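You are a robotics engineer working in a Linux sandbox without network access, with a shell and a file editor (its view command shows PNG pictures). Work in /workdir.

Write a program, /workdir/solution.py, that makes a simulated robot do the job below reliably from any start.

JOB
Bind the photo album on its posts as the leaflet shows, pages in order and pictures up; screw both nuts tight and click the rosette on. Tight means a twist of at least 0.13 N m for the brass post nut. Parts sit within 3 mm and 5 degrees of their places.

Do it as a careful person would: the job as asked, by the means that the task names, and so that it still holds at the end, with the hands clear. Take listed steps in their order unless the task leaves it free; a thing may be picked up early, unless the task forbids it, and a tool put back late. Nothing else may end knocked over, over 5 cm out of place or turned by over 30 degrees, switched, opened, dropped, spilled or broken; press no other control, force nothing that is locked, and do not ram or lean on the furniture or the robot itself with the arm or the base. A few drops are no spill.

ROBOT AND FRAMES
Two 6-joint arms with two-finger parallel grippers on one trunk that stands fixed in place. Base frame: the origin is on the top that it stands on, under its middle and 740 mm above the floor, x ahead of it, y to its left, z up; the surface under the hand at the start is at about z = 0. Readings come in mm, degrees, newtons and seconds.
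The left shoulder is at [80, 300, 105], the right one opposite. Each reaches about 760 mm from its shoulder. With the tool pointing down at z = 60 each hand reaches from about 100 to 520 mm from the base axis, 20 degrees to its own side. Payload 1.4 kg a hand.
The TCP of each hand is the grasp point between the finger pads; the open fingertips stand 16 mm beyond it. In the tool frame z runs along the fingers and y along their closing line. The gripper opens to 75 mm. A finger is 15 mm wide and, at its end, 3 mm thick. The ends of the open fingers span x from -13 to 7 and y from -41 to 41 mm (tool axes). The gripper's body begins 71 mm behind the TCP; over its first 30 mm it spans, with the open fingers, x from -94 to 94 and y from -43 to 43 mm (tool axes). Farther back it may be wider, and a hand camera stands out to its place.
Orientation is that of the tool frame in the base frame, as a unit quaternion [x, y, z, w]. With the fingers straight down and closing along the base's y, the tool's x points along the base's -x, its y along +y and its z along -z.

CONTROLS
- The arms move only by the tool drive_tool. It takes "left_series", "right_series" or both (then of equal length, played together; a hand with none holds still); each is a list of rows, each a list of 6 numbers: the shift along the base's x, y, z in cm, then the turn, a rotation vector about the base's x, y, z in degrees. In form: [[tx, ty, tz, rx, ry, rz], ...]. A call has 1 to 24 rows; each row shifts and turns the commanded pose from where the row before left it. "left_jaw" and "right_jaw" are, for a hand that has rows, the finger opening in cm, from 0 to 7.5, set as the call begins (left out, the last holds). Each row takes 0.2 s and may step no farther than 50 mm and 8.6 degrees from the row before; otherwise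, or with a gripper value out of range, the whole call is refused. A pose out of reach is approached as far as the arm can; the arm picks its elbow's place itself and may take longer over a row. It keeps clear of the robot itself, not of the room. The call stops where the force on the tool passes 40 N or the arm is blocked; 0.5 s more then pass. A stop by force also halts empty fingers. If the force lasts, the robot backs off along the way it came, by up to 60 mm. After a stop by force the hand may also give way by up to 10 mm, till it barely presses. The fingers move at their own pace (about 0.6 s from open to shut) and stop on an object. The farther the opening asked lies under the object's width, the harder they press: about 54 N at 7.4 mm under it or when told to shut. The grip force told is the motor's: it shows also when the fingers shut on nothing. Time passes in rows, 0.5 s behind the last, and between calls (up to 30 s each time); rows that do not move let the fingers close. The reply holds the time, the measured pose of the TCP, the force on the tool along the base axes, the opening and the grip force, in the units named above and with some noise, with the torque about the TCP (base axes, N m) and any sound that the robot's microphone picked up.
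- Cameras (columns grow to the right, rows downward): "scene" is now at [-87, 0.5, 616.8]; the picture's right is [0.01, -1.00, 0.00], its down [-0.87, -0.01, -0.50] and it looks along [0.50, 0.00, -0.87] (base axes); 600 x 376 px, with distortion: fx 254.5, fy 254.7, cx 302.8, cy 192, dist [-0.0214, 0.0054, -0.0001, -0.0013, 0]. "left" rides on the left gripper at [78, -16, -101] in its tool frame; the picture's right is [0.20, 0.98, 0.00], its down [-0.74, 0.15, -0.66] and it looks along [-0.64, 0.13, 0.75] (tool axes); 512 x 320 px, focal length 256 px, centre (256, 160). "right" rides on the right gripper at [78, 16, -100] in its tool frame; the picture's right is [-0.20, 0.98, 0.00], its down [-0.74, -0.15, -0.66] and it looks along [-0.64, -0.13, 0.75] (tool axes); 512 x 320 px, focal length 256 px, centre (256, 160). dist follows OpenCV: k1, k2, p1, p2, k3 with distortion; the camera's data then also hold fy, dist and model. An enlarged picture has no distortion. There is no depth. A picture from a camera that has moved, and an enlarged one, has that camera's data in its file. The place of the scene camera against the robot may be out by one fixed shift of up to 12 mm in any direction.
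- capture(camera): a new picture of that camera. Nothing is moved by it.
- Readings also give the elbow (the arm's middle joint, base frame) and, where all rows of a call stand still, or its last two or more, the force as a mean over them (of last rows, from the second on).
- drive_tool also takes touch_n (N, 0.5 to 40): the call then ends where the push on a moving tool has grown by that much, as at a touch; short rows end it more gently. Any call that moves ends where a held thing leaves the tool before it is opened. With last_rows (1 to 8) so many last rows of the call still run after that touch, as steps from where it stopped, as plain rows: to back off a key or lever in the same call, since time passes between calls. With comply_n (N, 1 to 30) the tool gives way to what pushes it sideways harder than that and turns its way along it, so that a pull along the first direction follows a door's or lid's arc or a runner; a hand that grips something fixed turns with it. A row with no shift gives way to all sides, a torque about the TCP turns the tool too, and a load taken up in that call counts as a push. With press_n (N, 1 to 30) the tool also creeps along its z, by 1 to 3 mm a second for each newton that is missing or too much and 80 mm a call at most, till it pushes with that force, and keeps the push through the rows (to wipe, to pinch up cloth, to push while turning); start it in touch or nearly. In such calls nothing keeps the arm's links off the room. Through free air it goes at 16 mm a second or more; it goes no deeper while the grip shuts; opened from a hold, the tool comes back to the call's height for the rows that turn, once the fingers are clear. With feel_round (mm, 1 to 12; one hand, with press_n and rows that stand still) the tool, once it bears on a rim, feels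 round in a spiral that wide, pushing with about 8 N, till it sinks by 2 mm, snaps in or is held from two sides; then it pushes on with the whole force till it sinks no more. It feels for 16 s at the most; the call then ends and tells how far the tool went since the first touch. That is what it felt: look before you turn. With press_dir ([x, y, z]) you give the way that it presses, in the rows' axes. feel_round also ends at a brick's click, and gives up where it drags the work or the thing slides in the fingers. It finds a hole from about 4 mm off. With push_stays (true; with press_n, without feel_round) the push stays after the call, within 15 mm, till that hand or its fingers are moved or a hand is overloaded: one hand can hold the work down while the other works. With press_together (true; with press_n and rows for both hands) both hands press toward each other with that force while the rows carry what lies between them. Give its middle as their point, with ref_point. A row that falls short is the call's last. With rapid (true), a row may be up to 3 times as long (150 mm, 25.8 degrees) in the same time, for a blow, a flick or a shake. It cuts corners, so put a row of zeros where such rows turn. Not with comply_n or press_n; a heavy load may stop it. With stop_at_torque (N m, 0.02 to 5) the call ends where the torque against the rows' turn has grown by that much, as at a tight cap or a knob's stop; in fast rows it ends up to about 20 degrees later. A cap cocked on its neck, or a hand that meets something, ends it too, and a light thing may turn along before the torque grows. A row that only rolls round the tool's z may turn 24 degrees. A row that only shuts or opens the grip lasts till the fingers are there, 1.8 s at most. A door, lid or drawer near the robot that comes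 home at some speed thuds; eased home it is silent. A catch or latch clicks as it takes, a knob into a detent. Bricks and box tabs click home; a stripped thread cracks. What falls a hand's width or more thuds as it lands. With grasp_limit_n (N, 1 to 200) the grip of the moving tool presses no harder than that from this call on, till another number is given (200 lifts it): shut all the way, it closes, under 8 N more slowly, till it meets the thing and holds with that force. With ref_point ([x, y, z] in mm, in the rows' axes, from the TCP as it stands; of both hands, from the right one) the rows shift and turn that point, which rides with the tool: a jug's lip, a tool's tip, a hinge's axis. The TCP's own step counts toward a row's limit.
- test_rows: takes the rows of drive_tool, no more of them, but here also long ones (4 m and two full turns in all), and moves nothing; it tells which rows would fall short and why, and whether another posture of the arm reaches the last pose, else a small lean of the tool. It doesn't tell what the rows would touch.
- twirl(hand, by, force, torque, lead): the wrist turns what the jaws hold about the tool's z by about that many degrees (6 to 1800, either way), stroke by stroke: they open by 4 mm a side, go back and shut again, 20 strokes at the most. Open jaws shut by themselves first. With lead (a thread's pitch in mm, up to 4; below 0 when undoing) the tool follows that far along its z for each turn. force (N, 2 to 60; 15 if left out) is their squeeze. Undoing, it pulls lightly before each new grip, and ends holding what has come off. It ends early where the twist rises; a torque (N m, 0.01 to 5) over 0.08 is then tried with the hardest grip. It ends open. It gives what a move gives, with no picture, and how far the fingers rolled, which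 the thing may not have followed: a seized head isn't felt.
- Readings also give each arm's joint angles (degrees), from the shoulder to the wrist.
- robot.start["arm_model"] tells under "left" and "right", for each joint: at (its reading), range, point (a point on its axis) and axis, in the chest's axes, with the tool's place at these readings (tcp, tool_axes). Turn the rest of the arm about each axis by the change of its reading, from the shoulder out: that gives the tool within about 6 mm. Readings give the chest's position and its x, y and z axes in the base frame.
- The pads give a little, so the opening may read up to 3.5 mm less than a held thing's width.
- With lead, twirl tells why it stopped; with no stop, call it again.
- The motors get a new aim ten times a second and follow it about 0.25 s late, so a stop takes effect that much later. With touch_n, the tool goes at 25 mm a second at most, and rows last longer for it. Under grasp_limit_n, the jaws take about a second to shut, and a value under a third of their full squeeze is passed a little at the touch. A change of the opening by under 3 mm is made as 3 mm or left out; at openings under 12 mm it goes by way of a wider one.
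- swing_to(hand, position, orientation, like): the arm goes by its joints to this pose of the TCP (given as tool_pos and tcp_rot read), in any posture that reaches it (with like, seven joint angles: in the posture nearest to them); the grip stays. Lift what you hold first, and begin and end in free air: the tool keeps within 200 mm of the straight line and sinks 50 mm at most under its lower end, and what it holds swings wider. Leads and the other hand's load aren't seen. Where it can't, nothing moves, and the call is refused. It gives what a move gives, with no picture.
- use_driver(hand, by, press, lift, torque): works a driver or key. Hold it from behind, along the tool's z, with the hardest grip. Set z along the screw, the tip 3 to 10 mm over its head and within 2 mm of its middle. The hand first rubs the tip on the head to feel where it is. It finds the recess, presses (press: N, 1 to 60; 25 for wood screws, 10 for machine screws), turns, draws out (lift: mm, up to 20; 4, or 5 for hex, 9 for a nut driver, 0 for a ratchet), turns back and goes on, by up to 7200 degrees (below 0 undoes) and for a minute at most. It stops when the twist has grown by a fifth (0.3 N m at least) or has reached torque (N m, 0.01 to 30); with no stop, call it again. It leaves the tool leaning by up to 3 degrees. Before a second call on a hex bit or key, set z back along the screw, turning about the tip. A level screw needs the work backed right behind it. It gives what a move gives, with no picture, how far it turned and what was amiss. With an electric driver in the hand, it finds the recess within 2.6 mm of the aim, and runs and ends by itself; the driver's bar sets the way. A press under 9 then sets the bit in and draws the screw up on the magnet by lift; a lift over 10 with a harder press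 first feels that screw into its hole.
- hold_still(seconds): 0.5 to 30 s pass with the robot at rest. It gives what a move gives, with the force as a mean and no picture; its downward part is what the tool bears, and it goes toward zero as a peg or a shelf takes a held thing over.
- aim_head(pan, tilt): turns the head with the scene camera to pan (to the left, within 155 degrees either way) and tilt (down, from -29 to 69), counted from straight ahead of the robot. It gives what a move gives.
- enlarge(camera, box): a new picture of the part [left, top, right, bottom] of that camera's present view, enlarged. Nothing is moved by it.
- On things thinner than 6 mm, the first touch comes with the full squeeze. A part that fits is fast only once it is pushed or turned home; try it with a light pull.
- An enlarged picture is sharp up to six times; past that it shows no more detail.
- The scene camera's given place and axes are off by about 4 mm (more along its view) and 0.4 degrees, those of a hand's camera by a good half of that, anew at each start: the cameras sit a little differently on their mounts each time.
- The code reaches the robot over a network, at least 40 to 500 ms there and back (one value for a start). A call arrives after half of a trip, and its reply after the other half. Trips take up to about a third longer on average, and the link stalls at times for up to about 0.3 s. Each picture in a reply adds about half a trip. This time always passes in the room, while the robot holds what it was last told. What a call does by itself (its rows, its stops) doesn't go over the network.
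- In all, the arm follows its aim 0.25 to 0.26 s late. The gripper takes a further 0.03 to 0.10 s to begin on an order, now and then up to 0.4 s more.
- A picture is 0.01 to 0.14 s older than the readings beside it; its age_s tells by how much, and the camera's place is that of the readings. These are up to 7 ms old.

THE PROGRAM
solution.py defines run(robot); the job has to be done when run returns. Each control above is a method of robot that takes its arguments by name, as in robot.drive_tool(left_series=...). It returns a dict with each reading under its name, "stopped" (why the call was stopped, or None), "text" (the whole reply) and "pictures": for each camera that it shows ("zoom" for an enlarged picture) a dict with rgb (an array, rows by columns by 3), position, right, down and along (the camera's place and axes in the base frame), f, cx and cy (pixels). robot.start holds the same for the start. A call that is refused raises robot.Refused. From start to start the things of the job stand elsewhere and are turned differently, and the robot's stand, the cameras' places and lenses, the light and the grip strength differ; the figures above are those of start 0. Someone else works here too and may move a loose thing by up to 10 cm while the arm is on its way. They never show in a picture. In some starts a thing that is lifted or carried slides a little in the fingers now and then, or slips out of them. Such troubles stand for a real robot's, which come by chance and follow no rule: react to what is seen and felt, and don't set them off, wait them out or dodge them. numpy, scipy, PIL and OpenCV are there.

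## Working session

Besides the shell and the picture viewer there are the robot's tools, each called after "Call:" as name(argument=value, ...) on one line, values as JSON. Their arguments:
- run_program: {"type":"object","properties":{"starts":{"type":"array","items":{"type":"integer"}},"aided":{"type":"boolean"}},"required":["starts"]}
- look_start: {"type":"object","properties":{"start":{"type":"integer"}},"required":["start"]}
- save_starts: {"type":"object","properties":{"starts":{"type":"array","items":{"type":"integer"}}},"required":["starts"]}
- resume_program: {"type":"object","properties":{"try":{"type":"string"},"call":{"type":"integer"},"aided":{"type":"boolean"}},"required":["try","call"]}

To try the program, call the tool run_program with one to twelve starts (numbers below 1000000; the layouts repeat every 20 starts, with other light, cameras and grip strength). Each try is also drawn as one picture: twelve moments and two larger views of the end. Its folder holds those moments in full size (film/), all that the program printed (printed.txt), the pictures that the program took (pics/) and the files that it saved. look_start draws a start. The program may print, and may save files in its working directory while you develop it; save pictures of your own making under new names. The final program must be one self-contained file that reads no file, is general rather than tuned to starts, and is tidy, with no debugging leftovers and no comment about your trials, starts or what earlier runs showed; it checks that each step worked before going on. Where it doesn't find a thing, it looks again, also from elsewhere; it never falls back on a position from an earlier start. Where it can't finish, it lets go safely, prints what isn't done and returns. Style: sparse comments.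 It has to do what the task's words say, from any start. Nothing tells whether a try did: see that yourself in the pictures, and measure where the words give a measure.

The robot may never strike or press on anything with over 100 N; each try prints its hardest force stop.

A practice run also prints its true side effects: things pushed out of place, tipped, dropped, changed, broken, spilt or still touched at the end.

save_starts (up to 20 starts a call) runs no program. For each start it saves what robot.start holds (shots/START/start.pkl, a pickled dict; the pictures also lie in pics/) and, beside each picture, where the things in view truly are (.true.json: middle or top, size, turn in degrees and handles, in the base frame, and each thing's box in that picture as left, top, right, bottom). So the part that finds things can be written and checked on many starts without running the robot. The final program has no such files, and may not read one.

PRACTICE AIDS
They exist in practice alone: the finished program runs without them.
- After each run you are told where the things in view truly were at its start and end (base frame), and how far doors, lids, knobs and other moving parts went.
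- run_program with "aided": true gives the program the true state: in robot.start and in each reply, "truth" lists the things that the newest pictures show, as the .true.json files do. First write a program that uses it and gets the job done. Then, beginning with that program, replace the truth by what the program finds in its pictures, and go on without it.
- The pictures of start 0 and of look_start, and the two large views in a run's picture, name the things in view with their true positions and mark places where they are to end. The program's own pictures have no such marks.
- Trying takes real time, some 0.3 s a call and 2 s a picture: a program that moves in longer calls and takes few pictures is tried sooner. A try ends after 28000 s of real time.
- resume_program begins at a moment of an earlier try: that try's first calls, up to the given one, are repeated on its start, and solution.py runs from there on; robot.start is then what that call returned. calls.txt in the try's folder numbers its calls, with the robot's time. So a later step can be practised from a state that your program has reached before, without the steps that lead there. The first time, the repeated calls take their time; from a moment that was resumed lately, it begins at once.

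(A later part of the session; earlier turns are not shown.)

```bash
cd /workdir && cat src/6_round.py src/7_fit.py src/9_run.py src/dev.py build.py; cat /tmp/e7.py
```

```text
HOVER = 98.0
STEEPEST = 38.0


def hover(T):
    return shift(z=HOVER - T[2, 3]) @ T


class Handler(Stacker):
    """Finds the nuts and the rosette, and regrips them on the mat till they sit upright in the fingers."""

    def leans(self, kind, point):
        """The angles that a round part can rest at: any at the mat's edge or next to something, else only a few."""
        ring = np.array(point) + lathe([(4, 0), (9, 0), (14, 0)], n=12)
        if np.ptp(self.heights_of_fixtures(ring)) > 1:
            return range(20, 170, 14)
        return (48, 90) if kind == 'nut' else (90,)

    def heights_of_fixtures(self, points):
        rounds, self.rounds = self.rounds, []
        plan, self.rounds = self.heights(), rounds
        return plan[tuple(self.cells(points).T)]

    def screen(self, view, point=None):
        """Hides the album and the flat parts in a view; with a point, only those nearer than that."""
        for thing in self.loose + self.stack + self.fitted:
            if point is None or np.linalg.norm(thing.p - view.camera.p) < np.linalg.norm(point - view.camera.p):
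                view.hide(thing.points(), 1)
        return view

    def note_rounds(self, view, kinds, closer):
        """Adds the round parts that show in a view; `closer` gives an enlarged view of a point."""
        corners = carry(self.board, block((-340, 200), (-300, 300), (0,)))
        for kind in kinds:
            for point in spot_round(view, kind, *list(zip(corners.min(0), corners.max(0)))[:2]):
                x, y, _ = carry(inv(self.board), point)
                if x < BOARD[0][1] and abs(y) < 300 and all(np.linalg.norm((middle(t) - point)[:2]) > 16 for t in self.rounds):
                    near = self.screen(closer(point + block(*[(-32, 32)] * 3)), point)
                    thing = read_round(kind, [near], point, self.leans(kind, point))
                    if thing is not None:
                        thing.views = [near]
                        self.rounds.append(self.grounded(thing, near))

    def grounded(self, thing, view):
        """Slides a part along the line of sight till it rests on the mat or the table."""
        floor = MAT if self.inside_mat(middle(thing)) > (-5 if lean(thing.T) % 180 < 5 else 8) else TABLE
        ray = middle(thing) - view.camera.p
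        low = carry(thing.T, lathe([(RADIUS[thing.kind], 0)]))[:, 2].min() if thing.kind == 'rosette' else np.inf
        thing.T = shift(*ray * (floor - min(low, thing.points()[:, 2].min())) / ray[2]) @ thing.T
        return thing

    def lacking(self):
        have = [t.kind for t in self.rounds + self.fitted]
        return [kind for kind, count in (('nut', 2), ('rosette', 1)) if have.count(kind) < count]

    def scan(self):
        """Looks for the missing round parts with the scene camera."""
        for xs, ys in ((a, b) for a in ((-340, -60), (-100, 210)) for b in ((-300, 20), (-20, 300))):
            if self.lacking():
                view = self.screen(self.head.look(carry(self.board, block(xs, ys, (14,)))))
                self.note_rounds(view, self.lacking(), self.head.look)

    def search(self, kind):
        """A round part of that kind: a known one, else one found with the arms folded away or by a hand's camera."""
        def known():
            return next((t for t in self.rounds if t.kind == kind), None)

        for degrees in (20, 80):
            if known() is None:
                for arm in self.arms:
                    arm.park(degrees)
                self.scan()
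        for arm in sorted(self.arms, key=lambda a: np.linalg.norm(a.pivots[0] - self.posts.p)):
            poses = [shift(*arm.pivots[0, :2], 150) @ spin(z=arm.sign * a) @ shift(x=230) @ pointing(0, 35) for a in (50, 0, -50, -100)]
            poses += [arm.within_reach(self.board @ shift(x, arm.sign * y, 140) @ pointing(-arm.sign * 45, 0)) for x, y in ((30, 0), (40, 160))]
            for T in poses:
                if known() is None and arm.room(arm.solve(T)) > 1:
                    self.other(arm).park()
                    arm.travel(T, 75)
                    self.note_rounds(self.screen(arm.look()), [kind], arm.look)
        if known() is None:
            raise Trouble(f'no {kind} is to be seen')
        return known()

    def grip_pose(self, thing, yaw, tilt):
        """The tool pose that has the finger pads on a round part's rim, the tips just off the floor."""
        R, w, centre = pointing(yaw, tilt), abs(tilt) / 45, middle(thing)
        corner = min(carry(R, TIP), key=lambda c: c[2])
        anchor = carry(R, (0, 0, FINGERTIP)) * (1 - w) + corner * w
        height = max(centre[2] - 6 - w, thing.points()[:, 2].min() + (2.5 if thing.kind == 'nut' else 0.5))
        return shift(*(centre - anchor)[:2], height - corner[2]) @ R

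    def righting(self, axis, tilt):
        """The tilt at which to set down a part with this axis in the tool's frame, and how many grips then remain."""
        def outcome(t):
            angle = np.degrees(np.arccos(np.clip(carry(pointing(0, t), axis)[2], -1, 1)))
            left = 1 + angle / 40 if angle < 24 else 2 + abs(angle - 90) / 40 if 72 < angle < 108 else 3 if angle > 172 else 9
            return left + abs(t) / 400, t

        return min(outcome(t) for t in np.r_[tilt, np.linspace(-STEEPEST, STEEPEST, 39)])

    def set_down_pose(self, thing, arm, T, tilt, upright, user):
        """Where on the bare mat an arm that grips a part at T can set it down at a tilt, and go on from there."""
        plan, hand, hold = self.heights(thing), skin(2 * RADIUS[thing.kind] + 16), inv(T) @ thing.T
        choices = []
        for spot in carry(self.board, block((-125, -90), (-100, -50, 0, 50, 100), (MAT,))):
            if plan[tuple(self.cells(spot + lathe([(0, 0), (14, 0), (28, 0)], n=12)).T)].max() > MAT + 1:
                continue
            if user.room(user.solve(shift(*spot[:2], 40) @ pointing(np.degrees(user.facing(spot)[0] * user.axes[0, 2])))) < 3:
                continue
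            for yaw in range(-120, 121, 30):
                poses = []
                for t in (tilt,) if upright else (tilt, -STEEPEST, STEEPEST):
                    held = Thing(thing.kind, pointing(yaw, t) @ hold)
                    low = min(held.points()[:, 2].min() - 2 * (thing.kind == 'rosette'), carry(pointing(yaw, t), TIP)[:, 2].min() - 1.5)
                    poses.append(shift(*(spot - middle(held))[:2], MAT - low) @ pointing(yaw, t))
                if min(self.clearance(plan, P, hand) for P in poses) > 0:
                    room = min(arm.room(arm.solve(Q)) for P in poses for Q in (P, hover(P)))
                    choices.append((min(room, 15) + min(np.linalg.norm((spot - arm.pivots[0])[:2]), 300) / 30 - 99 * (room < 2), poses))
        for score, poses in sorted(choices, key=lambda c: -c[0])[:6]:
            if score > 0 and arm.allows([hover(poses[0]), poses[0]] + [Q for P in poses[1:] for Q in (hover(P), P)]):
                return poses[0]
        return None

    def ways(self, thing, user):
        """Grips on a round part, best first, as (arm, yaw, tilt, rise, tilt to set it down at or None, ends upright)."""
        axis, plan, hand = thing.T[:3, 2], self.heights(thing), skin(2 * RADIUS[thing.kind] + 16)
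        if abs(axis[2]) < 0.99:
            yaws = np.degrees(np.arctan2(axis[1], axis[0])) + np.array([0, 180])
        else:
            yaws = np.arange(0, 360, 15) if thing.kind == 'nut' else heading(thing.T) + np.arange(15, 360, 30)
        choices = []
        for yaw in yaws:
            for tilt in (0, -12, 12, -22, 22, -30, 30, -STEEPEST, STEEPEST):
                T = self.grip_pose(thing, yaw, tilt)
                rise = max(0, 0.5 - self.clearance(plan, T, hand))
                if rise > (3.5 if thing.kind == 'nut' or axis[2] < 0.99 else 1):
                    continue
                left, after = self.righting(axis @ T[:3, :3], tilt)
                for arm in self.arms:
                    room = arm.room(arm.solve(T))
                    room = min(room, arm.room(arm.solve(hover(T)))) if room > 1 else room
                    final = arm is user and tilt == 0 and axis[2] > 0.999 and rise < 1.5
                    cost = (0 if final else left) + rise / 8 + abs(tilt) / 150 - min(room, 20) / 50
                    if room > 1:
                        choices.append((cost, (arm, yaw, tilt, rise, None if final else after, left < 1.9)))
        return [way for _, way in sorted(choices, key=lambda c: c[0])]

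    def plan_round(self, thing, user):
        """The best of those grips that the robot's own body leaves room for, with the pose to set the part down at."""
        ways, refused = self.ways(thing, user), []
        for arm, yaw, tilt, rise, after, upright in ways:
            if len(refused) > 60 or any(a is arm and t == tilt and abs(y - yaw) < 20 for a, y, t in refused):
                continue
            T = shift(z=rise) @ self.grip_pose(thing, yaw, tilt)
            self.make_way(self.other(arm), T[:3, 3])
            if arm.allows([hover(T), shift(z=25) @ T, T]):
                if after is not None:
                    self.other(arm).park()
                down = None if after is None else self.set_down_pose(thing, arm, T, after, upright, user)
                DBG.log('plan', thing.kind, middle(thing), thing.T[:3, 2], arm.side, yaw, tilt, rise, after, len(refused), down is None or (down[:3, 3], heading(down) + 180))  #dbg
                if after is None or down is not None:
                    return arm, yaw, tilt, rise, down
            refused.append((arm, yaw, tilt))
        raise Trouble(f'the {thing.kind} cannot be gripped where it lies')

    def look_again(self, arm, thing):
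        """Measures a round part with a hand's camera; false if it lies otherwise than thought, or is gone."""
        was, axis = middle(thing), thing.T[:3, 2]
        view = self.screen(arm.look(was + block(*[(-36, 36)] * 3)), was)
        spots = spot_round(view, thing.kind, was[0] + np.array([-14, 14]), was[1] + np.array([-14, 14]), was[2])
        spot = min(spots, key=lambda p: np.linalg.norm(p - was), default=was)
        if np.linalg.norm(spot - was) > 12:
            thing.views = []
        found = read_round(thing.kind, thing.views[-3:] + [view], spot, self.leans(thing.kind, spot))
        if found is None:
            self.rounds.remove(thing)
            return False
        thing.T, thing.views = found.T, thing.views + [view]
        return thing.T[:3, 2] @ axis > 0.98 and np.linalg.norm(middle(thing) - was) < 14

    def holds(self, arm, thing):
        """Checks by the opening and the hand's camera that a round part is in the fingers, and notes where."""
        thing.T = arm.T @ self.hold
        view = arm.look(middle(thing) + block(*[(-30, 30)] * 3))
        fit = Fit([view], [thing], {thing: spread(2, 2)}, (4, 2, 1))
        DBG.log('holds', arm.gap, carry(inv(arm.T), middle(thing)), between(arm.T @ self.hold, thing.T) * DEG, fit.count())  #dbg
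        self.hold = inv(arm.T) @ thing.T
        return abs(arm.gap + 1 - 2 * RADIUS[thing.kind]) < 4 and fit.holds(hits=8, share=0.25)

    def let_go(self, arm, thing):
        arm.jaw(2 * RADIUS[thing.kind] + 14)
        arm.rest()
        arm.move(hover(arm.T))

    def fetch(self, kind, user):
        """Ends with a nut or the rosette upright in the fingers of that arm, clear of everything."""
        for _ in range(14):
            thing = self.search(kind)
            arm, yaw, tilt, rise, down = self.plan_round(thing, user)

            def grip():
                return shift(z=rise) @ self.grip_pose(thing, yaw, tilt)

            arm.travel(hover(grip()), 75)
            if not self.look_again(arm, thing):
                continue
            arm.move(shift(z=24) @ grip(), jaw=2 * RADIUS[kind] + 16, pace=20)
            if not self.look_again(arm, thing):
                arm.move(hover(arm.T))
                continue
            arm.move(shift(z=8) @ grip(), pace=8)
            arm.move(grip(), pace=4, within=1.0)
            DBG.log('at grip', between(grip(), arm.T) * DEG, arm.force)  #dbg
            arm.jaw(0, grasp_limit_n=40)
            self.rounds.remove(thing)
            self.hold = inv(arm.T) @ thing.T
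            self.hold = shift(y=-carry(self.hold, (0, 0, 9))[1]) @ self.hold
            if abs(arm.gap + 1 - 2 * RADIUS[kind]) > 4:
                self.let_go(arm, thing)
                continue
            planned = self.hold
            arm.slide(np.r_[0, 0, 20, 0, 0, 0], pace=10)
            arm.move(hover(arm.T), pace=20)
            if not self.holds(arm, thing):
                continue
            if down is None:
                return thing
            arm.travel(hover(down))
            self.locate(arm, arm.look())
            arm.move(shift(z=8) @ down, pace=20)
            arm.move(down, pace=4, within=1.0)
            DBG.log('set down', between(down, arm.T) * DEG, arm.force)  #dbg
            thing.T, thing.views = arm.T @ self.hold, []
            axis = thing.T[:3, 2]
            thing.T = round_part(kind, middle(thing), np.sign(axis[2]) * UP if abs(axis[2]) > 0.8 else unit(axis * [1, 1, 0])).T
            self.let_go(arm, thing)
            self.rounds.insert(0, thing)
        raise Trouble(f'the {kind} was not got into the fingers')


class Binder(Handler):
    """Screws the nuts down and clicks the rosette on."""

    def target(self, k):
        """The top of post 0 or 1, or of the stud."""
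        if k < 2:
            return carry(self.posts.T, (*POSTS[k], POST_TOP))
        return carry(self.stack[-1].T, (*STUD, thickness('cover') + 6))

    def over(self, point, yaw, height):
        """The upright tool pose that has the held part's underside that high over a point."""
        R = pointing(yaw)
        return shift(*(point + height * UP - carry(R, self.hold[:3, 3]))) @ R

    def track_round(self, arm, thing, k):
        """Measures the held part against the album with both hands' cameras."""
        thing.T = arm.T @ self.hold
        cover, point = self.stack[-1], self.target(k)
        own = arm.look(np.vstack([around(thing, 10), around(cover, 3)]))
        fit = Fit([own], [cover], {own.camera: spread(2, 0.3)}, (4, 2, 1, 1))
        DBG.log('   own', between(arm.T @ arm.seat(), own.camera.T) * DEG, fit.count())  #dbg
        if not fit.holds(hits=60, share=0.4):
            return False
        arm.fix = own.camera.T @ inv(arm.T @ arm.seat()) @ arm.fix
        thing.T = arm.T @ self.hold
        side = self.other(arm).look(np.vstack([around(thing, 12), point]), 6)
        side.camera = self.eye
        arm.mask(side)
        side.hide(point + lathe([(3, 0), (3, -12)], n=8), 1)
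        fit = Fit([own, side], [thing], {thing: spread(2, 2)}, (4, 2, 1, 1))
        DBG.log('   track', between(arm.T @ self.hold, thing.T) * DEG, fit.count(thing, own), fit.count(thing, side), 'in hand', carry(inv(arm.T), middle(thing)), 'miss', thing.p - point, 'lean', lean(thing.T), arm.force)  #dbg
        self.hold = inv(arm.T) @ thing.T
        return all(fit.holds(thing, view, 8, 0.25) for view in (own, side))

    def line_up(self, arm, thing, k, yaw):
        arm.travel(hover(shift(y=150 * arm.sign) @ self.over(self.target(k), yaw, 0)))
        self.watch(self.other(arm))
        if not self.sight_posts(arm):
            raise Trouble('the posts are not in sight')
        arm.travel(hover(self.over(self.target(k), yaw, 0)))
        for i in range(10):
            if not self.track_round(arm, thing, k):
                raise Trouble('the held part is not seen')
            miss = thing.p - self.target(k)
            if np.linalg.norm(miss[:2]) < 0.7 + 0.05 * i and miss[2] < 4:
                return
            arm.slide(between(arm.T, self.over(self.target(k), yaw, 2.5)) * [0.8, 0.8, 1, 1, 1, 0], pace=4)
        raise Trouble('not lined up')

    def at_post(self, k, yaw, drop=0.0):
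        """The tool pose that has the pads on a nut on post k."""
        return shift(*self.target(k) + (8.5 - drop) * UP) @ pointing(yaw) @ shift(x=2)

    def stroke_range(self, arm, k):
        """The longest range of yaws through which an arm can turn round a post."""
        best, run = [], []
        for yaw in np.degrees(arm.facing(self.target(k))[0] * arm.axes[0, 2]) + np.arange(-100, 101, 4):
            run = run + [yaw] if arm.room(arm.solve(self.at_post(k, yaw))) > 1.5 else []
            best = max(best, run, key=len)
        return (best[0], best[-1]) if best else (0, 0)

    def arc(self, k, start, end, drops=(0, 0), step=7.5):
        n = int(np.ceil(abs(end - start) / step)) + 1
        return [self.at_post(k, *at) for at in np.linspace((start, drops[0]), (end, drops[1]), n)]


def run(robot):
    job = DBG.load(robot)  #dbg
    if job: return job.work()  #dbg
    Stacker(robot).work()


import os, pickle, time, traceback
np.set_printoptions(suppress=True, precision=2, linewidth=200)


DEG = np.array([1, 1, 1, 57.3, 57.3, 57.3])


class _P(pickle.Pickler):
    def persistent_id(self, o):
        if isinstance(o, Recorder): return 'robot'
        if isinstance(o, type) and globals().get(o.__name__) is o: return o.__name__


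class Dbg:
    draw = None
    n = 0
    t = 0.0

    def log(self, *a):
        def r(x):
            if isinstance(x, (list, tuple)): return type(x)(r(y) for y in x)
            return round(float(x), 2) if isinstance(x, (float, np.floating)) else x
        print(f'[{self.n} {self.t:.0f}s]', *[r(x) for x in a])

    def save(self, job):
        if self.draw is None:
            with open(f'state{self.n}.pkl', 'wb') as f: _P(f).dump(job)
        self.log('SAVED', self.n)

    def load(self, robot):
        if RESUME and os.path.exists(f'{RESUME[0]}/state{RESUME[1]}.pkl'):
            u = pickle.Unpickler(open(f'{RESUME[0]}/state{RESUME[1]}.pkl', 'rb'))
            u.persistent_load = lambda k: robot if k == 'robot' else globals()[k]
            self.n = RESUME[1]
            robot.calls += [None] * self.n
            return u.load()

    def reply(self, arm, r):
        extra = {k: v for k, v in r.items() if k not in ('text', 'pictures', 'time_s', 'stopped', 'truth') and not k.startswith(('left_', 'right_', 'chest', 'head')) and 'allow' not in k}
        if r['stopped'] or extra:
            self.log('   reply', arm.side, r['stopped'], extra)

    def fit(self, fit, views, things):
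        if self.draw is None:
            return
        for v in views:
            sc = 2
            im = np.clip(v.rgb[..., ::-1] * (0.75 + 0.45 * v.clear[..., None]), 0, 255).astype('u1')
            im = cv2.resize(im, None, fx=sc, fy=sc, interpolation=cv2.INTER_CUBIC)
            for t in things:
                for role, pts in t.shapes:
                    o = v.outline(carry(t.T, pts), 3)
                    if o is not None:
                        for u in v.project(o[0])[0]:
                            if abs(u).max() < 3000: cv2.circle(im, tuple(((u + .5) * sc - .5).round().astype(int)), 0, (0, 255, 255), -1)
            for e in fit.edges:
                if e.view is v and len(e.uv):
                    r = e.misfit()[0]
                    for u, x in zip(e.uv, r):
                        if abs(x) > 1: cv2.circle(im, tuple(((u + .5) * sc - .5).round().astype(int)), 1, (0, 0, 255), -1)
            cv2.imwrite(f'{self.draw}/{getattr(v, "n", 0):04d}.png', im)


DBG = Dbg()
_init = View.__init__
def _i(self, *a):
    _init(self, *a); self.n = DBG.n
View.__init__ = _i


class Recorder:
    def __init__(self, robot, old=None, upto=0):
        self.robot, self.Refused = robot, robot.Refused
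        self.old, self.upto = old, upto
        self.start = old[0] if old else robot.start
        self.calls = [self.start]

    def __getattr__(self, name):
        def call(**kw):
            DBG.n += 1
            if DBG.n <= self.upto:
                was, _, r = self.old[DBG.n]
                if was != name: raise SystemExit(f'replay out of step at {DBG.n}: {was} vs {name}')
                if r.get('pictures'):
                    r = dict(r, pictures={c: dict(p, rgb=cv2.imdecode(p['rgb'], 1)) for c, p in r['pictures'].items()})
            else:
                try:
                    r = getattr(self.robot, name)(**kw)
                except self.Refused as e:
                    r = {'refused': str(e)}
            DBG.t = r.get('time_s', DBG.t)
            s = dict(r)
            if r.get('pictures'):
                s['pictures'] = {c: dict(p, rgb=cv2.imencode('.png', p['rgb'])[1]) for c, p in r['pictures'].items()} if DBG.draw is None else None
            self.calls.append((name, kw, s))
            if 'refused' in r:
                DBG.log('REFUSED', name, r['refused']); raise self.Refused(r['refused'])
            return r
        return call


_run = run
def run(robot):
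    import io, sys
    old = pickle.load(open(RESUME[0] + '/rec.pkl', 'rb')) if RESUME else None
    rec = Recorder(robot, old, RESUME[1] if RESUME else 0)
    out, buf = sys.stdout, io.StringIO()
    sys.stdout = buf
    t = time.time()
    try:
        _run(rec)
    except BaseException:
        traceback.print_exc(file=buf)
    finally:
        sys.stdout = out
        pickle.dump(rec.calls, open('rec.pkl', 'wb'))
        open('log.txt', 'w').write(buf.getvalue())
        print(buf.getvalue()[-150:], f'real {time.time() - t:.0f}s')
import sys,glob,re
final='final' in sys.argv
src=''.join(open(f).read() for f in sorted(glob.glob('/workdir/src/[0-9]_*.py')))
if final:
    src=''.join(l for l in src.splitlines(True) if '#dbg' not in l)
else:
    res=[a for a in sys.argv[1:] if ':' in a]
    for a in sys.argv[1:]:
        if a.endswith('.py'): src+='\n\n'+open(a).read()
    src+='\nRESUME = %r\n'%((f"/workdir/runs/{res[0].split(':')[0]}",int(res[0].split(':')[1])) if res else None,)
    src+=open('/workdir/src/dev.py').read()
open('/workdir/solution.py','w').write(src)
compile(src,'solution.py','exec')
def show(tag,r,arm):
    DBG.log(tag,r['stopped'],arm.T[:3,3],(heading(arm.T))%360-180,arm.gap,r['left_grip_force'],arm.force,r['left_torque'])
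def run(robot):
    job = DBG.load(robot)
    job.__class__ = Binder
    arm=job.arms[0];nut=job.nut;k=0
    lo,hi=job.stroke_range(arm,0);DBG.log('range',lo,hi)
    show('down',arm.slide(np.r_[0,0,-3,0,0,0],pace=2),arm)
    yaw=lambda:heading(arm.T)%360-180
    def height():
        v=job.arms[1].look(job.target(0)+block(*[(-25,25)]*3),6);v.camera=job.eye
        nut.T=shift(*job.target(0))@shift(z=-8)
        arm.mask(v)
        f=Fit([v],[nut],{nut:spread((.3,.3,4),.2)},(5,2,1));DBG.log('nut',nut.p-job.target(0),f.count())
    show('first',arm.trace(job.arc(k,yaw(),lo,(0,1)),catch_up=False),arm)
    for i in range(16):
        show('open',arm.jaw(33),arm)
        show('back',arm.trace(job.arc(k,yaw(),hi)),arm)
        if i==0: job.locate(arm,arm.look())
        if apart(arm.T,job.at_post(k,hi))[0]>1: show('fix',arm.move(job.at_post(k,hi),within=1),arm)
        show('shut',arm.jaw(0,grasp_limit_n=10),arm)
        r=arm.trace(job.arc(k,yaw(),lo,(0,1.5)),catch_up=False,stop_at_torque=0.1);show('TURN',r,arm)
        height()
        if r['stopped']: break
    DBG.save(job)
```

```bash
cd /workdir && cat src/2_vision.py
```

```text
# Colours as (log red/green, log blue/green), relative to the grey mat.
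HUES = dict(blue=(-0.36, 0.37), yellow=(0.19, -0.78), pink=(0.6, 0.25), green=(-0.48, -0.43), orange=(0.54, -0.6),
            cover=(-0.5, 0.03), back=(-0.5, 0.03), spacer=(0.27, -0.39), posts=(0.26, -0.8), nut=(0.28, -0.95),
            rosette=(1.05, 0.05))
RADIUS = dict(nut=10.4, rosette=13.8)
PAGES = ('blue', 'yellow', 'pink', 'green', 'orange')
PHOTO = ((-25, 9), (-67, 67))
LABELS = [((-18, 0), (22, 66)), ((-18, 0), (-66, -22))]


def half_width(kind):
    return 8.0 if kind == 'spacer' else 28.0


def thickness(kind):
    return dict(spacer=4.0, cover=4.0, back=5.0, nut=14.0, rosette=12.0).get(kind, 3.0)


def holes(kind):
    return POSTS - [20.0 * (kind == 'spacer'), 0]


def shapes(kind):
    """Convex pieces whose outlines show in a picture: the 'body', an 'inlay' of other colour, or a 'hole'."""
    if kind == 'posts':
        tip = [(2.4, POST_TOP - 10), (2.4, POST_TOP - 1.5), (1.4, POST_TOP)]
        return [('tip', lathe(tip, at, 16)) for at in POSTS]
    if kind == 'nut':
        return [('body', lathe([(10.4, 5), (10.4, 13.2), (9.6, 14)])), ('body', lathe([(6, 0), (6, 5)]))]
    if kind == 'rosette':
        return [('body', lathe([(14.1, 2), (14.1, 9), (11, 12)], n=12))]
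    w, t = half_width(kind), thickness(kind)
    out = [('body', block((-w, w), (-75, 75), (0, t)))]
    if kind != 'back':
        out += [('hole', lathe([(3.1, t)], at, 24)) for at in holes(kind)]
    if kind in PAGES:
        out.append(('inlay', block(*PHOTO, (t, t + 4))))
    if kind == 'cover':
        out += [('inlay', block(*label, (t,))) for label in LABELS]
    return out


def chroma(rgb):
    log = np.log(np.maximum(rgb, 0) + 6)
    return np.stack([log[..., 0] - log[..., 1], log[..., 2] - log[..., 1]], -1)


def likeness(colours, hue, pale=1.0):
    """0 to 1: how well chroma values fit a hue, with more room in saturation than in tint."""
    size = np.linalg.norm(hue)
    along = colours @ hue / size ** 2
    across = colours @ np.array([-hue[1], hue[0]]) / size / (0.05 + 0.2 * size)
    return np.clip((along / pale - 0.35) / 0.35, 0, 1) * np.clip((2.1 - along) / 0.5, 0, 1) * np.exp(-0.5 * across ** 2)


class Thing:
    def __init__(self, kind, T):
        self.kind, self.T = kind, T
        self.shapes = shapes(kind) if kind in HUES else []
        self.views = []

    @property
    def p(self):
        return self.T[:3, 3]

    def points(self):
        return carry(self.T, np.vstack([points for _, points in self.shapes]))


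class View:
    """A picture. Its camera is a Thing that several views may share."""

    def __init__(self, picture, camera, cast):
        self.rgb = picture['rgb'].astype(np.float32)
        self.f, self.centre = picture['f'], np.array([picture['cx'], picture['cy']], float)
        self.camera, self.cast = camera, cast
        self.size = np.array(self.rgb.shape[1::-1])
        self.clear = np.ones(self.rgb.shape[:2], np.float32)

    def project(self, points):
        q = (points - self.camera.p) @ self.camera.T[:3, :3]
        return q[..., :2] / np.maximum(q[..., 2:], 1) * self.f + self.centre - 0.5, q[..., 2]

    def on_plane(self, uv, z):
        ray = self.camera.T[:3, :3] @ np.r_[(np.asarray(uv) + 0.5 - self.centre) / self.f, 1]
        return self.camera.p + ray * (z - self.camera.p[2]) / min(ray[2], -1e-3)

    def sample(self, image, uv):
        grid = uv.reshape(len(uv), -1, 2).astype(np.float32)
        return cv2.remap(image, grid, None, cv2.INTER_LINEAR).reshape(uv.shape[:-1] + image.shape[2:])

    def sees(self, points):
        uv, depth = self.project(np.atleast_2d(points))
        return (self.sample(self.clear, uv) > 0.99) & (depth > 15)

    def hide(self, points, margin=3):
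        uv, depth = self.project(points)
        if depth.max() > 10:
            hull = cv2.convexHull(np.clip(uv, -8000, 8000).round().astype(np.int32))
            cv2.fillConvexPoly(self.clear, hull, 0)
            cv2.polylines(self.clear, [hull], True, 0, 2 * margin)

    def colours(self, rgb):
        return chroma(rgb) - self.cast

    def backdrop(self, kind, centre):
        """How pale a round part may be taken to be, given what surrounds it; its sides mirror that."""
        uv = self.project(centre + carry(pose(R=self.camera.T[:3, :3]), lathe([(RADIUS[kind] + 8, 0)])))[0]
        hue = np.array(HUES[kind])
        along = self.colours(self.sample(self.rgb, uv)) @ hue / (hue @ hue)
        return 0.42 + 1.8 * np.clip(np.percentile(along, 75), 0, 0.3)

    def plan(self, xs, ys, z):
        """The picture laid flat on a level plane (rows along x, columns along y), and where it is valid."""
        uv, depth = self.project(np.stack([*np.meshgrid(xs, ys, indexing='ij'), np.full((len(xs), len(ys)), z)], -1))
        return self.sample(self.rgb, uv), self.sample(self.clear, uv) * (depth > 15)

    def outline(self, points, step):
        """Points along the outline of a convex piece, their outward normals in the picture, and their segments."""
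        uv, depth = self.project(points)
        if depth.min() < 5 or (uv.max(0) < 0).any() or (uv.min(0) > self.size).any():
            return None
        a = cv2.convexHull(uv.astype(np.float32), returnPoints=False)[:, 0]
        b = np.roll(a, -1)
        length = np.linalg.norm(uv[b] - uv[a], axis=1) + 1e-9
        ends = np.cumsum(length)
        step = np.clip(ends[-1] / 20, 1.0, step)
        s = np.arange(step / 2, ends[-1], max(step, ends[-1] / 600))
        k = np.searchsorted(ends, s)
        t = 1 - (ends[k] - s) / length[k]
        if len(points) <= 8:
            straight = np.minimum(t, 1 - t) * length[k] > 2
            k, t = k[straight], t[straight]
        a, b = a[k], b[k]
        t = t * depth[a] / (t * depth[a] + (1 - t) * depth[b])
        normal = unit(uv[b] - uv[a]) @ np.array([[0, -1], [1, 0]])
        normal *= np.sign(((uv[a] - uv.mean(0)) * normal).sum(1))[:, None]
        return points[a] + (points[b] - points[a]) * t[:, None], normal, a, b


class Edges:
    """Where the outlines of one thing are found in one view."""

    def __init__(self, view, thing, reach):
        self.view, self.thing = view, thing
        hue, rows, self.tried, self.holes = np.array(HUES[thing.kind]), [np.zeros((0, 8))], 0, []
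        self.pale = view.backdrop(thing.kind, middle(thing)) if thing.kind in RADIUS else 1.0 if thing.kind == 'posts' else self.sheen(hue)
        for role, local in thing.shapes:
            points = carry(thing.T, local)
            found = view.outline(points, 4.0)
            if found is None or (role in ('hole', 'inlay') and (view.camera.p - thing.p) @ thing.T[:3, 2] < 0):
                continue
            X, normal, a, b = found
            low = np.maximum(local[a, 2], local[b, 2]) < local[:, 2].min() + 0.01
            low &= np.ptp(local[:, 2]) > 0
            keep = view.sees(X) & ~(low & (role == 'tip')) if len(X) else np.zeros(0, bool)
            if keep.sum() < 4:
                continue
            X, normal, low = X[keep], normal[keep] * (1 if role in ('body', 'tip') else -1), low[keep]
            uv, depth = view.project(X)
            span = min(reach, 3.0) if role == 'hole' else reach
            offset, good = self.search(uv, normal, np.clip(span * view.f / np.median(depth), 2, 40), hue, role)
            weight = np.where(low, 0.3, 1.0) * dict(tip=2.0, hole=1.5).get(role, 1.0)
            rows.append(np.c_[carry(inv(thing.T), X), uv + normal * offset[:, None], normal, weight][good])
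            self.tried += len(X)
            if role == 'hole':
                self.holes.append(good.mean())
        rows = np.vstack(rows)
        self.local, self.uv, self.normal, self.weight = rows[:, :3], rows[:, 3:5], rows[:, 5:7], rows[:, 7]

    def sheen(self, hue):
        """How much of its saturation a flat part's top keeps; seen at a slant it pales."""
        w = half_width(self.thing.kind)
        X = carry(self.thing.T, block((w - 12, w - 8, w - 4), np.linspace(-70, 70, 15), (thickness(self.thing.kind),)))
        X = X[self.view.sees(X)]
        if len(X) < 6:
            return 1.0
        colours = self.view.colours(self.view.sample(self.view.rgb, self.view.project(X)[0]))
        return float(np.clip(np.percentile(colours @ hue, 35) / (hue @ hue), 0.3, 1))

    def search(self, uv, normal, span, hue, role):
        view = self.view
        s = np.arange(-np.ceil(span) - 3, np.ceil(span) + 3.1, 0.5)
        tangent = normal[:, ::-1] * [1, -1]
        grid = (uv[:, None, None] + normal[:, None, None] * s[:, None, None]
                + tangent[:, None, None] * np.array([-1.0, 0, 1])[:, None])
        rgb, clear = view.sample(view.rgb, grid).mean(2), view.sample(view.clear, grid).min(2) > 0.99
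        like = likeness(view.colours(rgb), hue, self.pale)
        if role == 'hole':
            light = np.log(rgb.sum(2) + 18)
            like = like * np.exp(-0.5 * ((light - np.median(light[:, :4])) / 0.14) ** 2)
        inner, outer = (rgb[:, 1:-11] + rgb[:, 3:-9]) / 2, (rgb[:, 9:-3] + rgb[:, 11:-1]) / 2
        step = (like[:, 1:-11] + like[:, 3:-9] - like[:, 9:-3] - like[:, 11:-1]) / 2 * (clear[:, 1:-11] & clear[:, 11:-1])
        change, s = rgb[:, 5:-7] - rgb[:, 7:-5], s[6:-6]
        slope = np.maximum((change * unit(inner - outer)).sum(2), 0)
        best = (np.maximum(step, 0) ** 2 * np.sqrt(slope) * np.exp(-0.5 * (s / span) ** 2)).argmax(1)
        each = np.arange(len(uv))
        slope = np.maximum((change * unit(inner - outer)[each, best][:, None]).sum(2), 0) ** 2
        offset = s[best]
        for _ in range(2):
            w = slope * np.exp(-0.5 * (s - offset[:, None]) ** 2 / 1.2 ** 2) + 1e-12
            offset = (w * s).sum(1) / w.sum(1)
        return offset, (step[each, best] > 0.35) & (np.abs(offset - s[best]) < 2)

    def misfit(self):
        """Distances in pixels, their slopes against a shift of the points, the points, and pixels per mm."""
        view = self.view
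        X = carry(self.thing.T, self.local)
        uv, depth = view.project(X)
        flat = (uv + 0.5 - view.centre) / view.f
        slope = np.c_[self.normal, -(self.normal * flat).sum(1)] @ view.camera.T[:3, :3].T * (view.f / depth)[:, None]
        return ((uv - self.uv) * self.normal).sum(1), slope, X, view.f / depth

    def hits(self):
        r, _, _, scale = self.misfit()
        return int((np.abs(r) < np.maximum(1.0, 0.6 * scale)).sum())


class Fit:
    """Moves the free things (cameras or parts, each with a prior covariance) till the outlines match the views."""

    def __init__(self, views, things, free, reaches=(4, 2, 1, 1)):
        self.slot = {thing: slice(6 * i, 6 * i + 6) for i, thing in enumerate(free)}
        first = {thing: thing.T.copy() for thing in free}
        for reach in reaches:
            self.edges = [Edges(view, thing, reach) for view in views for thing in things]
            for _ in range(4):
                H, g = np.zeros((6 * len(free),) * 2), np.zeros(6 * len(free))
                for thing, k in self.slot.items():
                    H[k, k] = np.linalg.inv(free[thing])
                    g[k] = H[k, k] @ between(first[thing], thing.T)
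                for edges in self.edges:
                    if len(edges.uv) < 4:
                        continue
                    r, slope, X, scale = edges.misfit()
                    J = np.zeros((len(r), len(g)))
                    for thing, sign in ((edges.thing, 1), (edges.view.camera, -1)):
                        if thing in self.slot:
                            J[:, self.slot[thing]] = sign * np.c_[slope, np.cross(X - thing.p, slope)]
                    soft = np.maximum(0.5, 0.25 * reach * scale)
                    w = edges.weight / (1 + (r / soft) ** 2) / (1 + soft ** 2) * 0.8
                    H += J.T @ (J * w[:, None])
                    g += J.T @ (w * r)
                d = -np.linalg.solve(H, g) if free else g
                for thing, k in self.slot.items():
                    thing.T = nudge(thing.T, d[k])
        self.cov = np.linalg.inv(H) if free else H
        DBG.fit(self, views, things)  #dbg

    def covariance(self, thing):
        return self.cov[self.slot[thing], self.slot[thing]]

    def count(self, thing=None, view=None):
        """How many outline points were found where they belong, and which share that is of those in sight."""
        chosen = [e for e in self.edges if thing in (None, e.thing) and view in (None, e.view)]
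        hits = sum(e.hits() for e in chosen)
        return hits, hits / max(1, sum(e.tried for e in chosen))

    def holds(self, thing=None, view=None, hits=30, share=0.5):
        n, part = self.count(thing, view)
        return n >= hits and part >= share


def stencil(kind, yaw, mm):
    """Weights that add up a flat part's colour where it belongs and take it off around it and on its inlays."""
    k = np.arange(-86, 86.1, mm)
    x, y = np.moveaxis(np.stack(np.meshgrid(k, k, indexing='ij'), -1) @ spin(z=yaw)[:2, :2], -1, 0)
    w = half_width(kind)
    body = (np.abs(x) < w) & (np.abs(y) < 75)
    rim = (np.abs(x) < w + 9) & (np.abs(y) < 84) & ~((np.abs(x) < w + 3) & (np.abs(y) < 78))
    inlay = np.zeros_like(body)
    for xs, ys in [PHOTO] if kind in PAGES else LABELS if kind == 'cover' else []:
        inlay |= (x > xs[0]) & (x < xs[1]) & (y > ys[0]) & (y < ys[1])
    body &= ~inlay
    return (body / body.sum() - rim / rim.sum() - 0.7 * inlay / max(1, inlay.sum())).astype(np.float32)


def spot_flat(view, kind, xs, ys, z, most, mm=2.0):
    """Rough poses of flat parts of one kind within a region, best first."""
    xs, ys = np.arange(xs[0] - 90, xs[1] + 90, mm), np.arange(ys[0] - 90, ys[1] + 90, mm)
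    rgb, clear = view.plan(xs, ys, z + thickness(kind))
    like = (likeness(view.colours(rgb), np.array(HUES[kind])) * clear).astype(np.float32)
    yaws = np.arange(-84, 96, 6) if kind in ('spacer', 'back') else np.arange(-174, 186, 6)
    best, which = np.full(like.shape, -1.0, np.float32), np.zeros(like.shape)
    for yaw in yaws:
        score = cv2.filter2D(like, -1, stencil(kind, yaw, mm), borderType=cv2.BORDER_CONSTANT)
        which[score > best] = yaw
        best = np.maximum(best, score)
    edge = int(88 / mm)
    best[:edge], best[-edge:], best[:, :edge], best[:, -edge:] = -1, -1, -1, -1
    X, Y = np.meshgrid(xs, ys, indexing='ij')
    found = []
    while len(found) < most and best.max() > 0.2:
        i = np.unravel_index(best.argmax(), best.shape)
        T = shift(X[i], Y[i], z) @ spin(z=which[i])
        found.append(Thing(kind, T))
        local = np.abs(np.stack([X - X[i], Y - Y[i]], -1) @ T[:2, :2])
        best[(local[..., 0] < 1.6 * half_width(kind)) & (local[..., 1] < 100)] = -1
    return found


def spot_round(view, kind, xs, ys, z=14.0):
    """Rough middles of the nuts or rosettes within a region, best first."""
    xs, ys, r = np.arange(xs[0] - 20, xs[1] + 20.0), np.arange(ys[0] - 20, ys[1] + 20.0), RADIUS[kind]
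    rgb, clear = view.plan(xs, ys, z)
    like = likeness(view.colours(cv2.GaussianBlur(rgb, (0, 0), 1)), np.array(HUES[kind]), 1.1 if kind == 'nut' else 0.85) * clear
    out = np.hypot(*np.mgrid[-25:26, -25:26])
    disc, ring = out < r - 1, (out > r + 6) & (out < r + 10)
    score = cv2.filter2D(like.astype(np.float32), -1, disc / disc.sum() - 1.5 * ring / ring.sum(), borderType=cv2.BORDER_CONSTANT)
    found = []
    while score.max() > 0.4 and len(found) < 8:
        i, j = np.unravel_index(score.argmax(), score.shape)
        found.append(np.array([xs[i], ys[j], z]))
        cv2.circle(score, (int(j), int(i)), int(1.8 * r), 0, -1)
    return found


def middle(thing):
    return carry(thing.T, (0, 0, 9.5 if thing.kind == 'nut' else 6))


def round_part(kind, centre, axis):
    side = unit(np.cross(axis, (0.01, 1, 0.02)))
    thing = Thing(kind, pose(R=np.c_[side, np.cross(axis, side), axis]))
    thing.T = shift(*(centre - middle(thing))) @ thing.T
    return thing


class Patch:
    """The bit of a view round a nut or rosette, at 3 pixels a mm, to try silhouettes on."""

    def __init__(self, view, kind, centre):
        self.view = view
        self.uv, depth = view.project(centre)
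        self.scale = 3 * depth / view.f
        grid = self.uv + np.stack(np.mgrid[-90:91, -90:91][::-1], -1) / self.scale
        self.rgb = view.sample(cv2.GaussianBlur(view.rgb, (0, 0), 0.6), grid)
        self.clear = view.sample(view.clear, grid)
        self.like = ((likeness(view.colours(self.rgb), np.array(HUES[kind]), view.backdrop(kind, centre)) - 0.5) * self.clear).astype(np.float32)

    def pixels(self, points):
        return (self.view.project(points)[0] - self.uv) * self.scale + 90

    def match(self, thing, play):
        """Area in square mm that speaks for a pose, when its silhouette may shift by some mm; and that shift."""
        mask, n = np.zeros((181, 181), np.float32), int(3 * play)
        for _, points in thing.shapes:
            cv2.fillConvexPoly(mask, cv2.convexHull((16 * self.pixels(carry(thing.T, points))).astype(np.int32)), 1, shift=4)
        score = cv2.matchTemplate(self.like, mask[n:181 - n, n:181 - n], cv2.TM_CCORR)
        return score.max() / 9, (np.array(cv2.minMaxLoc(score)[3]) - n) / 3

    def shows_top(self, thing):
        """Above 0 if the face seen is the top: a nut's is plain round a sharp hole, the rosette's has no hole."""
        light = np.log(self.rgb.sum(2) + 18)
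        picture = cv2.GaussianBlur(np.dstack([light, chroma(self.rgb)[..., 1]]), (0, 0), 1.3)
        edge = np.sqrt(sum((g ** 2).sum(2) for g in np.gradient(picture, axis=(0, 1))))
        offset = 3 * self.match(thing, 3)[1]

        def mean(image, radii):
            ring = carry(thing.T, lathe([(r, thickness(thing.kind)) for r in radii]))
            return self.view.sample(image.astype(np.float32), offset + self.pixels(ring)).mean()

        if thing.kind == 'rosette':
            return 5 * (mean(light, (0.5, 1, 1.5)) - mean(light, (5, 6))) + 1.5
        face = mean(edge, (5, 6, 7, 8))
        return np.log(mean(edge, (2.2, 2.6, 3)) / face * 0.015 / face)


def axis_of(patches, kind, centre, leans):
    """The axis of a round part that explains its silhouettes: upright or at one of the leans, either way round."""
    def score(axis):
        return np.mean([patch.match(round_part(kind, centre, axis), 8)[0] for patch in patches])

    def leaning(angle, azimuth):
        return (spin(z=azimuth) @ spin(y=angle))[:3, 2]

    angle, azimuth = max(((a, b) for a in leans for b in range(0, 360, 15)), key=lambda k: score(leaning(*k)))
    play = (-6, 0, 6) if len(leans) > 3 else (0,)
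    axis = max((leaning(angle + a, azimuth + b) for a in play for b in range(-9, 10, 3)), key=score)
    DBG.log('   axis', axis, score(axis), score(UP))  #dbg
    if max(score(UP), score(-UP)) > score(axis) - (0.02 if len(leans) > 3 else 0.04) * abs(score(axis)):
        axis = UP
    evidence = (score(axis) - score(-axis)) / 4 * (kind == 'nut')
    for patch in patches:
        facing = unit(patch.view.camera.p - centre) @ axis
        if abs(facing) > 0.6:
            evidence += np.sign(facing) * np.clip(patch.shows_top(round_part(kind, centre, np.sign(facing) * axis)), -2, 2) / len(patches)
    DBG.log('   evidence', evidence)  #dbg
    return axis if evidence >= 0 else -axis


def read_round(kind, views, centre, leans):
    """The pose of a nut or rosette, its axis from all the views and its place from the last; None if it isn't one."""
    for _ in range(2):
        patches = [Patch(view, kind, centre) for view in views]
        thing = round_part(kind, centre, axis_of(patches, kind, centre, leans))
        thing.T = max((thing.T @ spin(z=a) for a in range(0, 30, 3)), key=lambda T: patches[-1].match(Thing(kind, T), 8)[0])
        fit = Fit(views[-1:], [thing], {thing: spread(5, 0.1)}, (5, 2.5, 1.2, 1))
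        centre = middle(thing)
    area = patches[-1].match(thing, 2)[0]
    DBG.log('   round', kind, centre, thing.T[:3, 2], fit.count(), area)  #dbg
    return thing if fit.holds(hits=10, share=0.3) and area > 0.55 * RADIUS[kind] ** 2 else None


def swing_camera(view, things, degrees):
    """Coarse search for the turn of a camera that lays the things' colours on their models."""
    colours = view.colours(cv2.GaussianBlur(view.rgb, (0, 0), 1))
    a = np.radians(np.arange(-degrees, degrees + 0.1, 0.7))
    turns = view.camera.T[:3, :3] @ Rotation.from_rotvec(block(a, a, a[::3])).as_matrix()
    score = np.zeros(len(turns))
    for thing in things:
        if thing.kind in LEAFLET + ['back']:
            like = (likeness(colours, np.array(HUES[thing.kind])) * view.clear).astype(np.float32)
            like, w, ys = cv2.GaussianBlur(like, (0, 0), 1.5), half_width(thing.kind), np.linspace(-70, 70, 8)
            for xs, along, weight in (((3 - w, w - 4), ys, 1), ((-w - 7, w + 7), ys, -0.8), ((0,), (-71, 71), 2), ((0,), (-83, 83), -2)):
                q = np.einsum('nj,kji->kni', carry(thing.T, block(xs, along, (3,))) - view.camera.p, turns)
                score += weight * view.sample(like, q[..., :2] / np.maximum(q[..., 2:], 1) * view.f + view.centre).sum(1)
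    view.camera.T = pose(view.camera.p, turns[score.argmax()])


def picture_pose(picture):
    axes = np.array([picture['right'], picture['down'], picture['along']]).T
    return pose(picture['position'], Rotation.from_matrix(axes).as_matrix())


def frame(T, f, centre, size, points, most=6.0):
    """The box to enlarge so that it holds the points."""
    q = carry(inv(T), points)
    uv = q[:, :2] / np.maximum(q[:, 2:], 10) * f + centre
    low, high = np.clip(uv.min(0), 0, size), np.clip(uv.max(0), 0, size)
    half = size / 2 * np.clip(((high - low) / size).max(), 1 / most, 0.9)
    middle = np.clip((low + high) / 2, half, size - half)
    return [int(round(v)) for v in (*(middle - half), *(middle + half))]


class Head:
    """The scene camera. Once aimed it stays put, so one corrected pose serves for all its pictures."""

    def __init__(self, robot):
        self.robot, self.cast = robot, np.zeros(2)

    def aim(self, pan, tilt):
        self.robot.aim_head(pan=pan, tilt=tilt)
        self.robot.hold_still(seconds=0.5)
        picture = self.robot.capture(camera='scene')['pictures']['scene']
        self.camera = Thing('camera', picture_pose(picture))
        self.lens = picture['f'], np.array([picture['cx'], picture['cy']]), np.array(picture['rgb'].shape[1::-1])

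    def look(self, points):
        box = frame(self.camera.T, *self.lens, points)
        return View(self.robot.enlarge(camera='scene', box=box)['pictures']['zoom'], self.camera, self.cast)


def colour_cast(view, xs, ys):
    """Chroma of the grey mat, taken as the commonest nearly neutral colour in a region."""
    rgb, clear = view.plan(np.arange(*xs, 4.0), np.arange(*ys, 4.0), MAT)
    rgb = rgb[(clear > 0.99) & (rgb.mean(-1) > 60) & (rgb.max(-1) < 245)]
    colours, cast = chroma(rgb), np.zeros(2)
    for width in (0.15, 0.1, 0.06):
        near = np.linalg.norm(colours - cast, axis=1) < width
        if near.sum() > 50:
            cast = np.median(colours[near], axis=0)
    return cast
```

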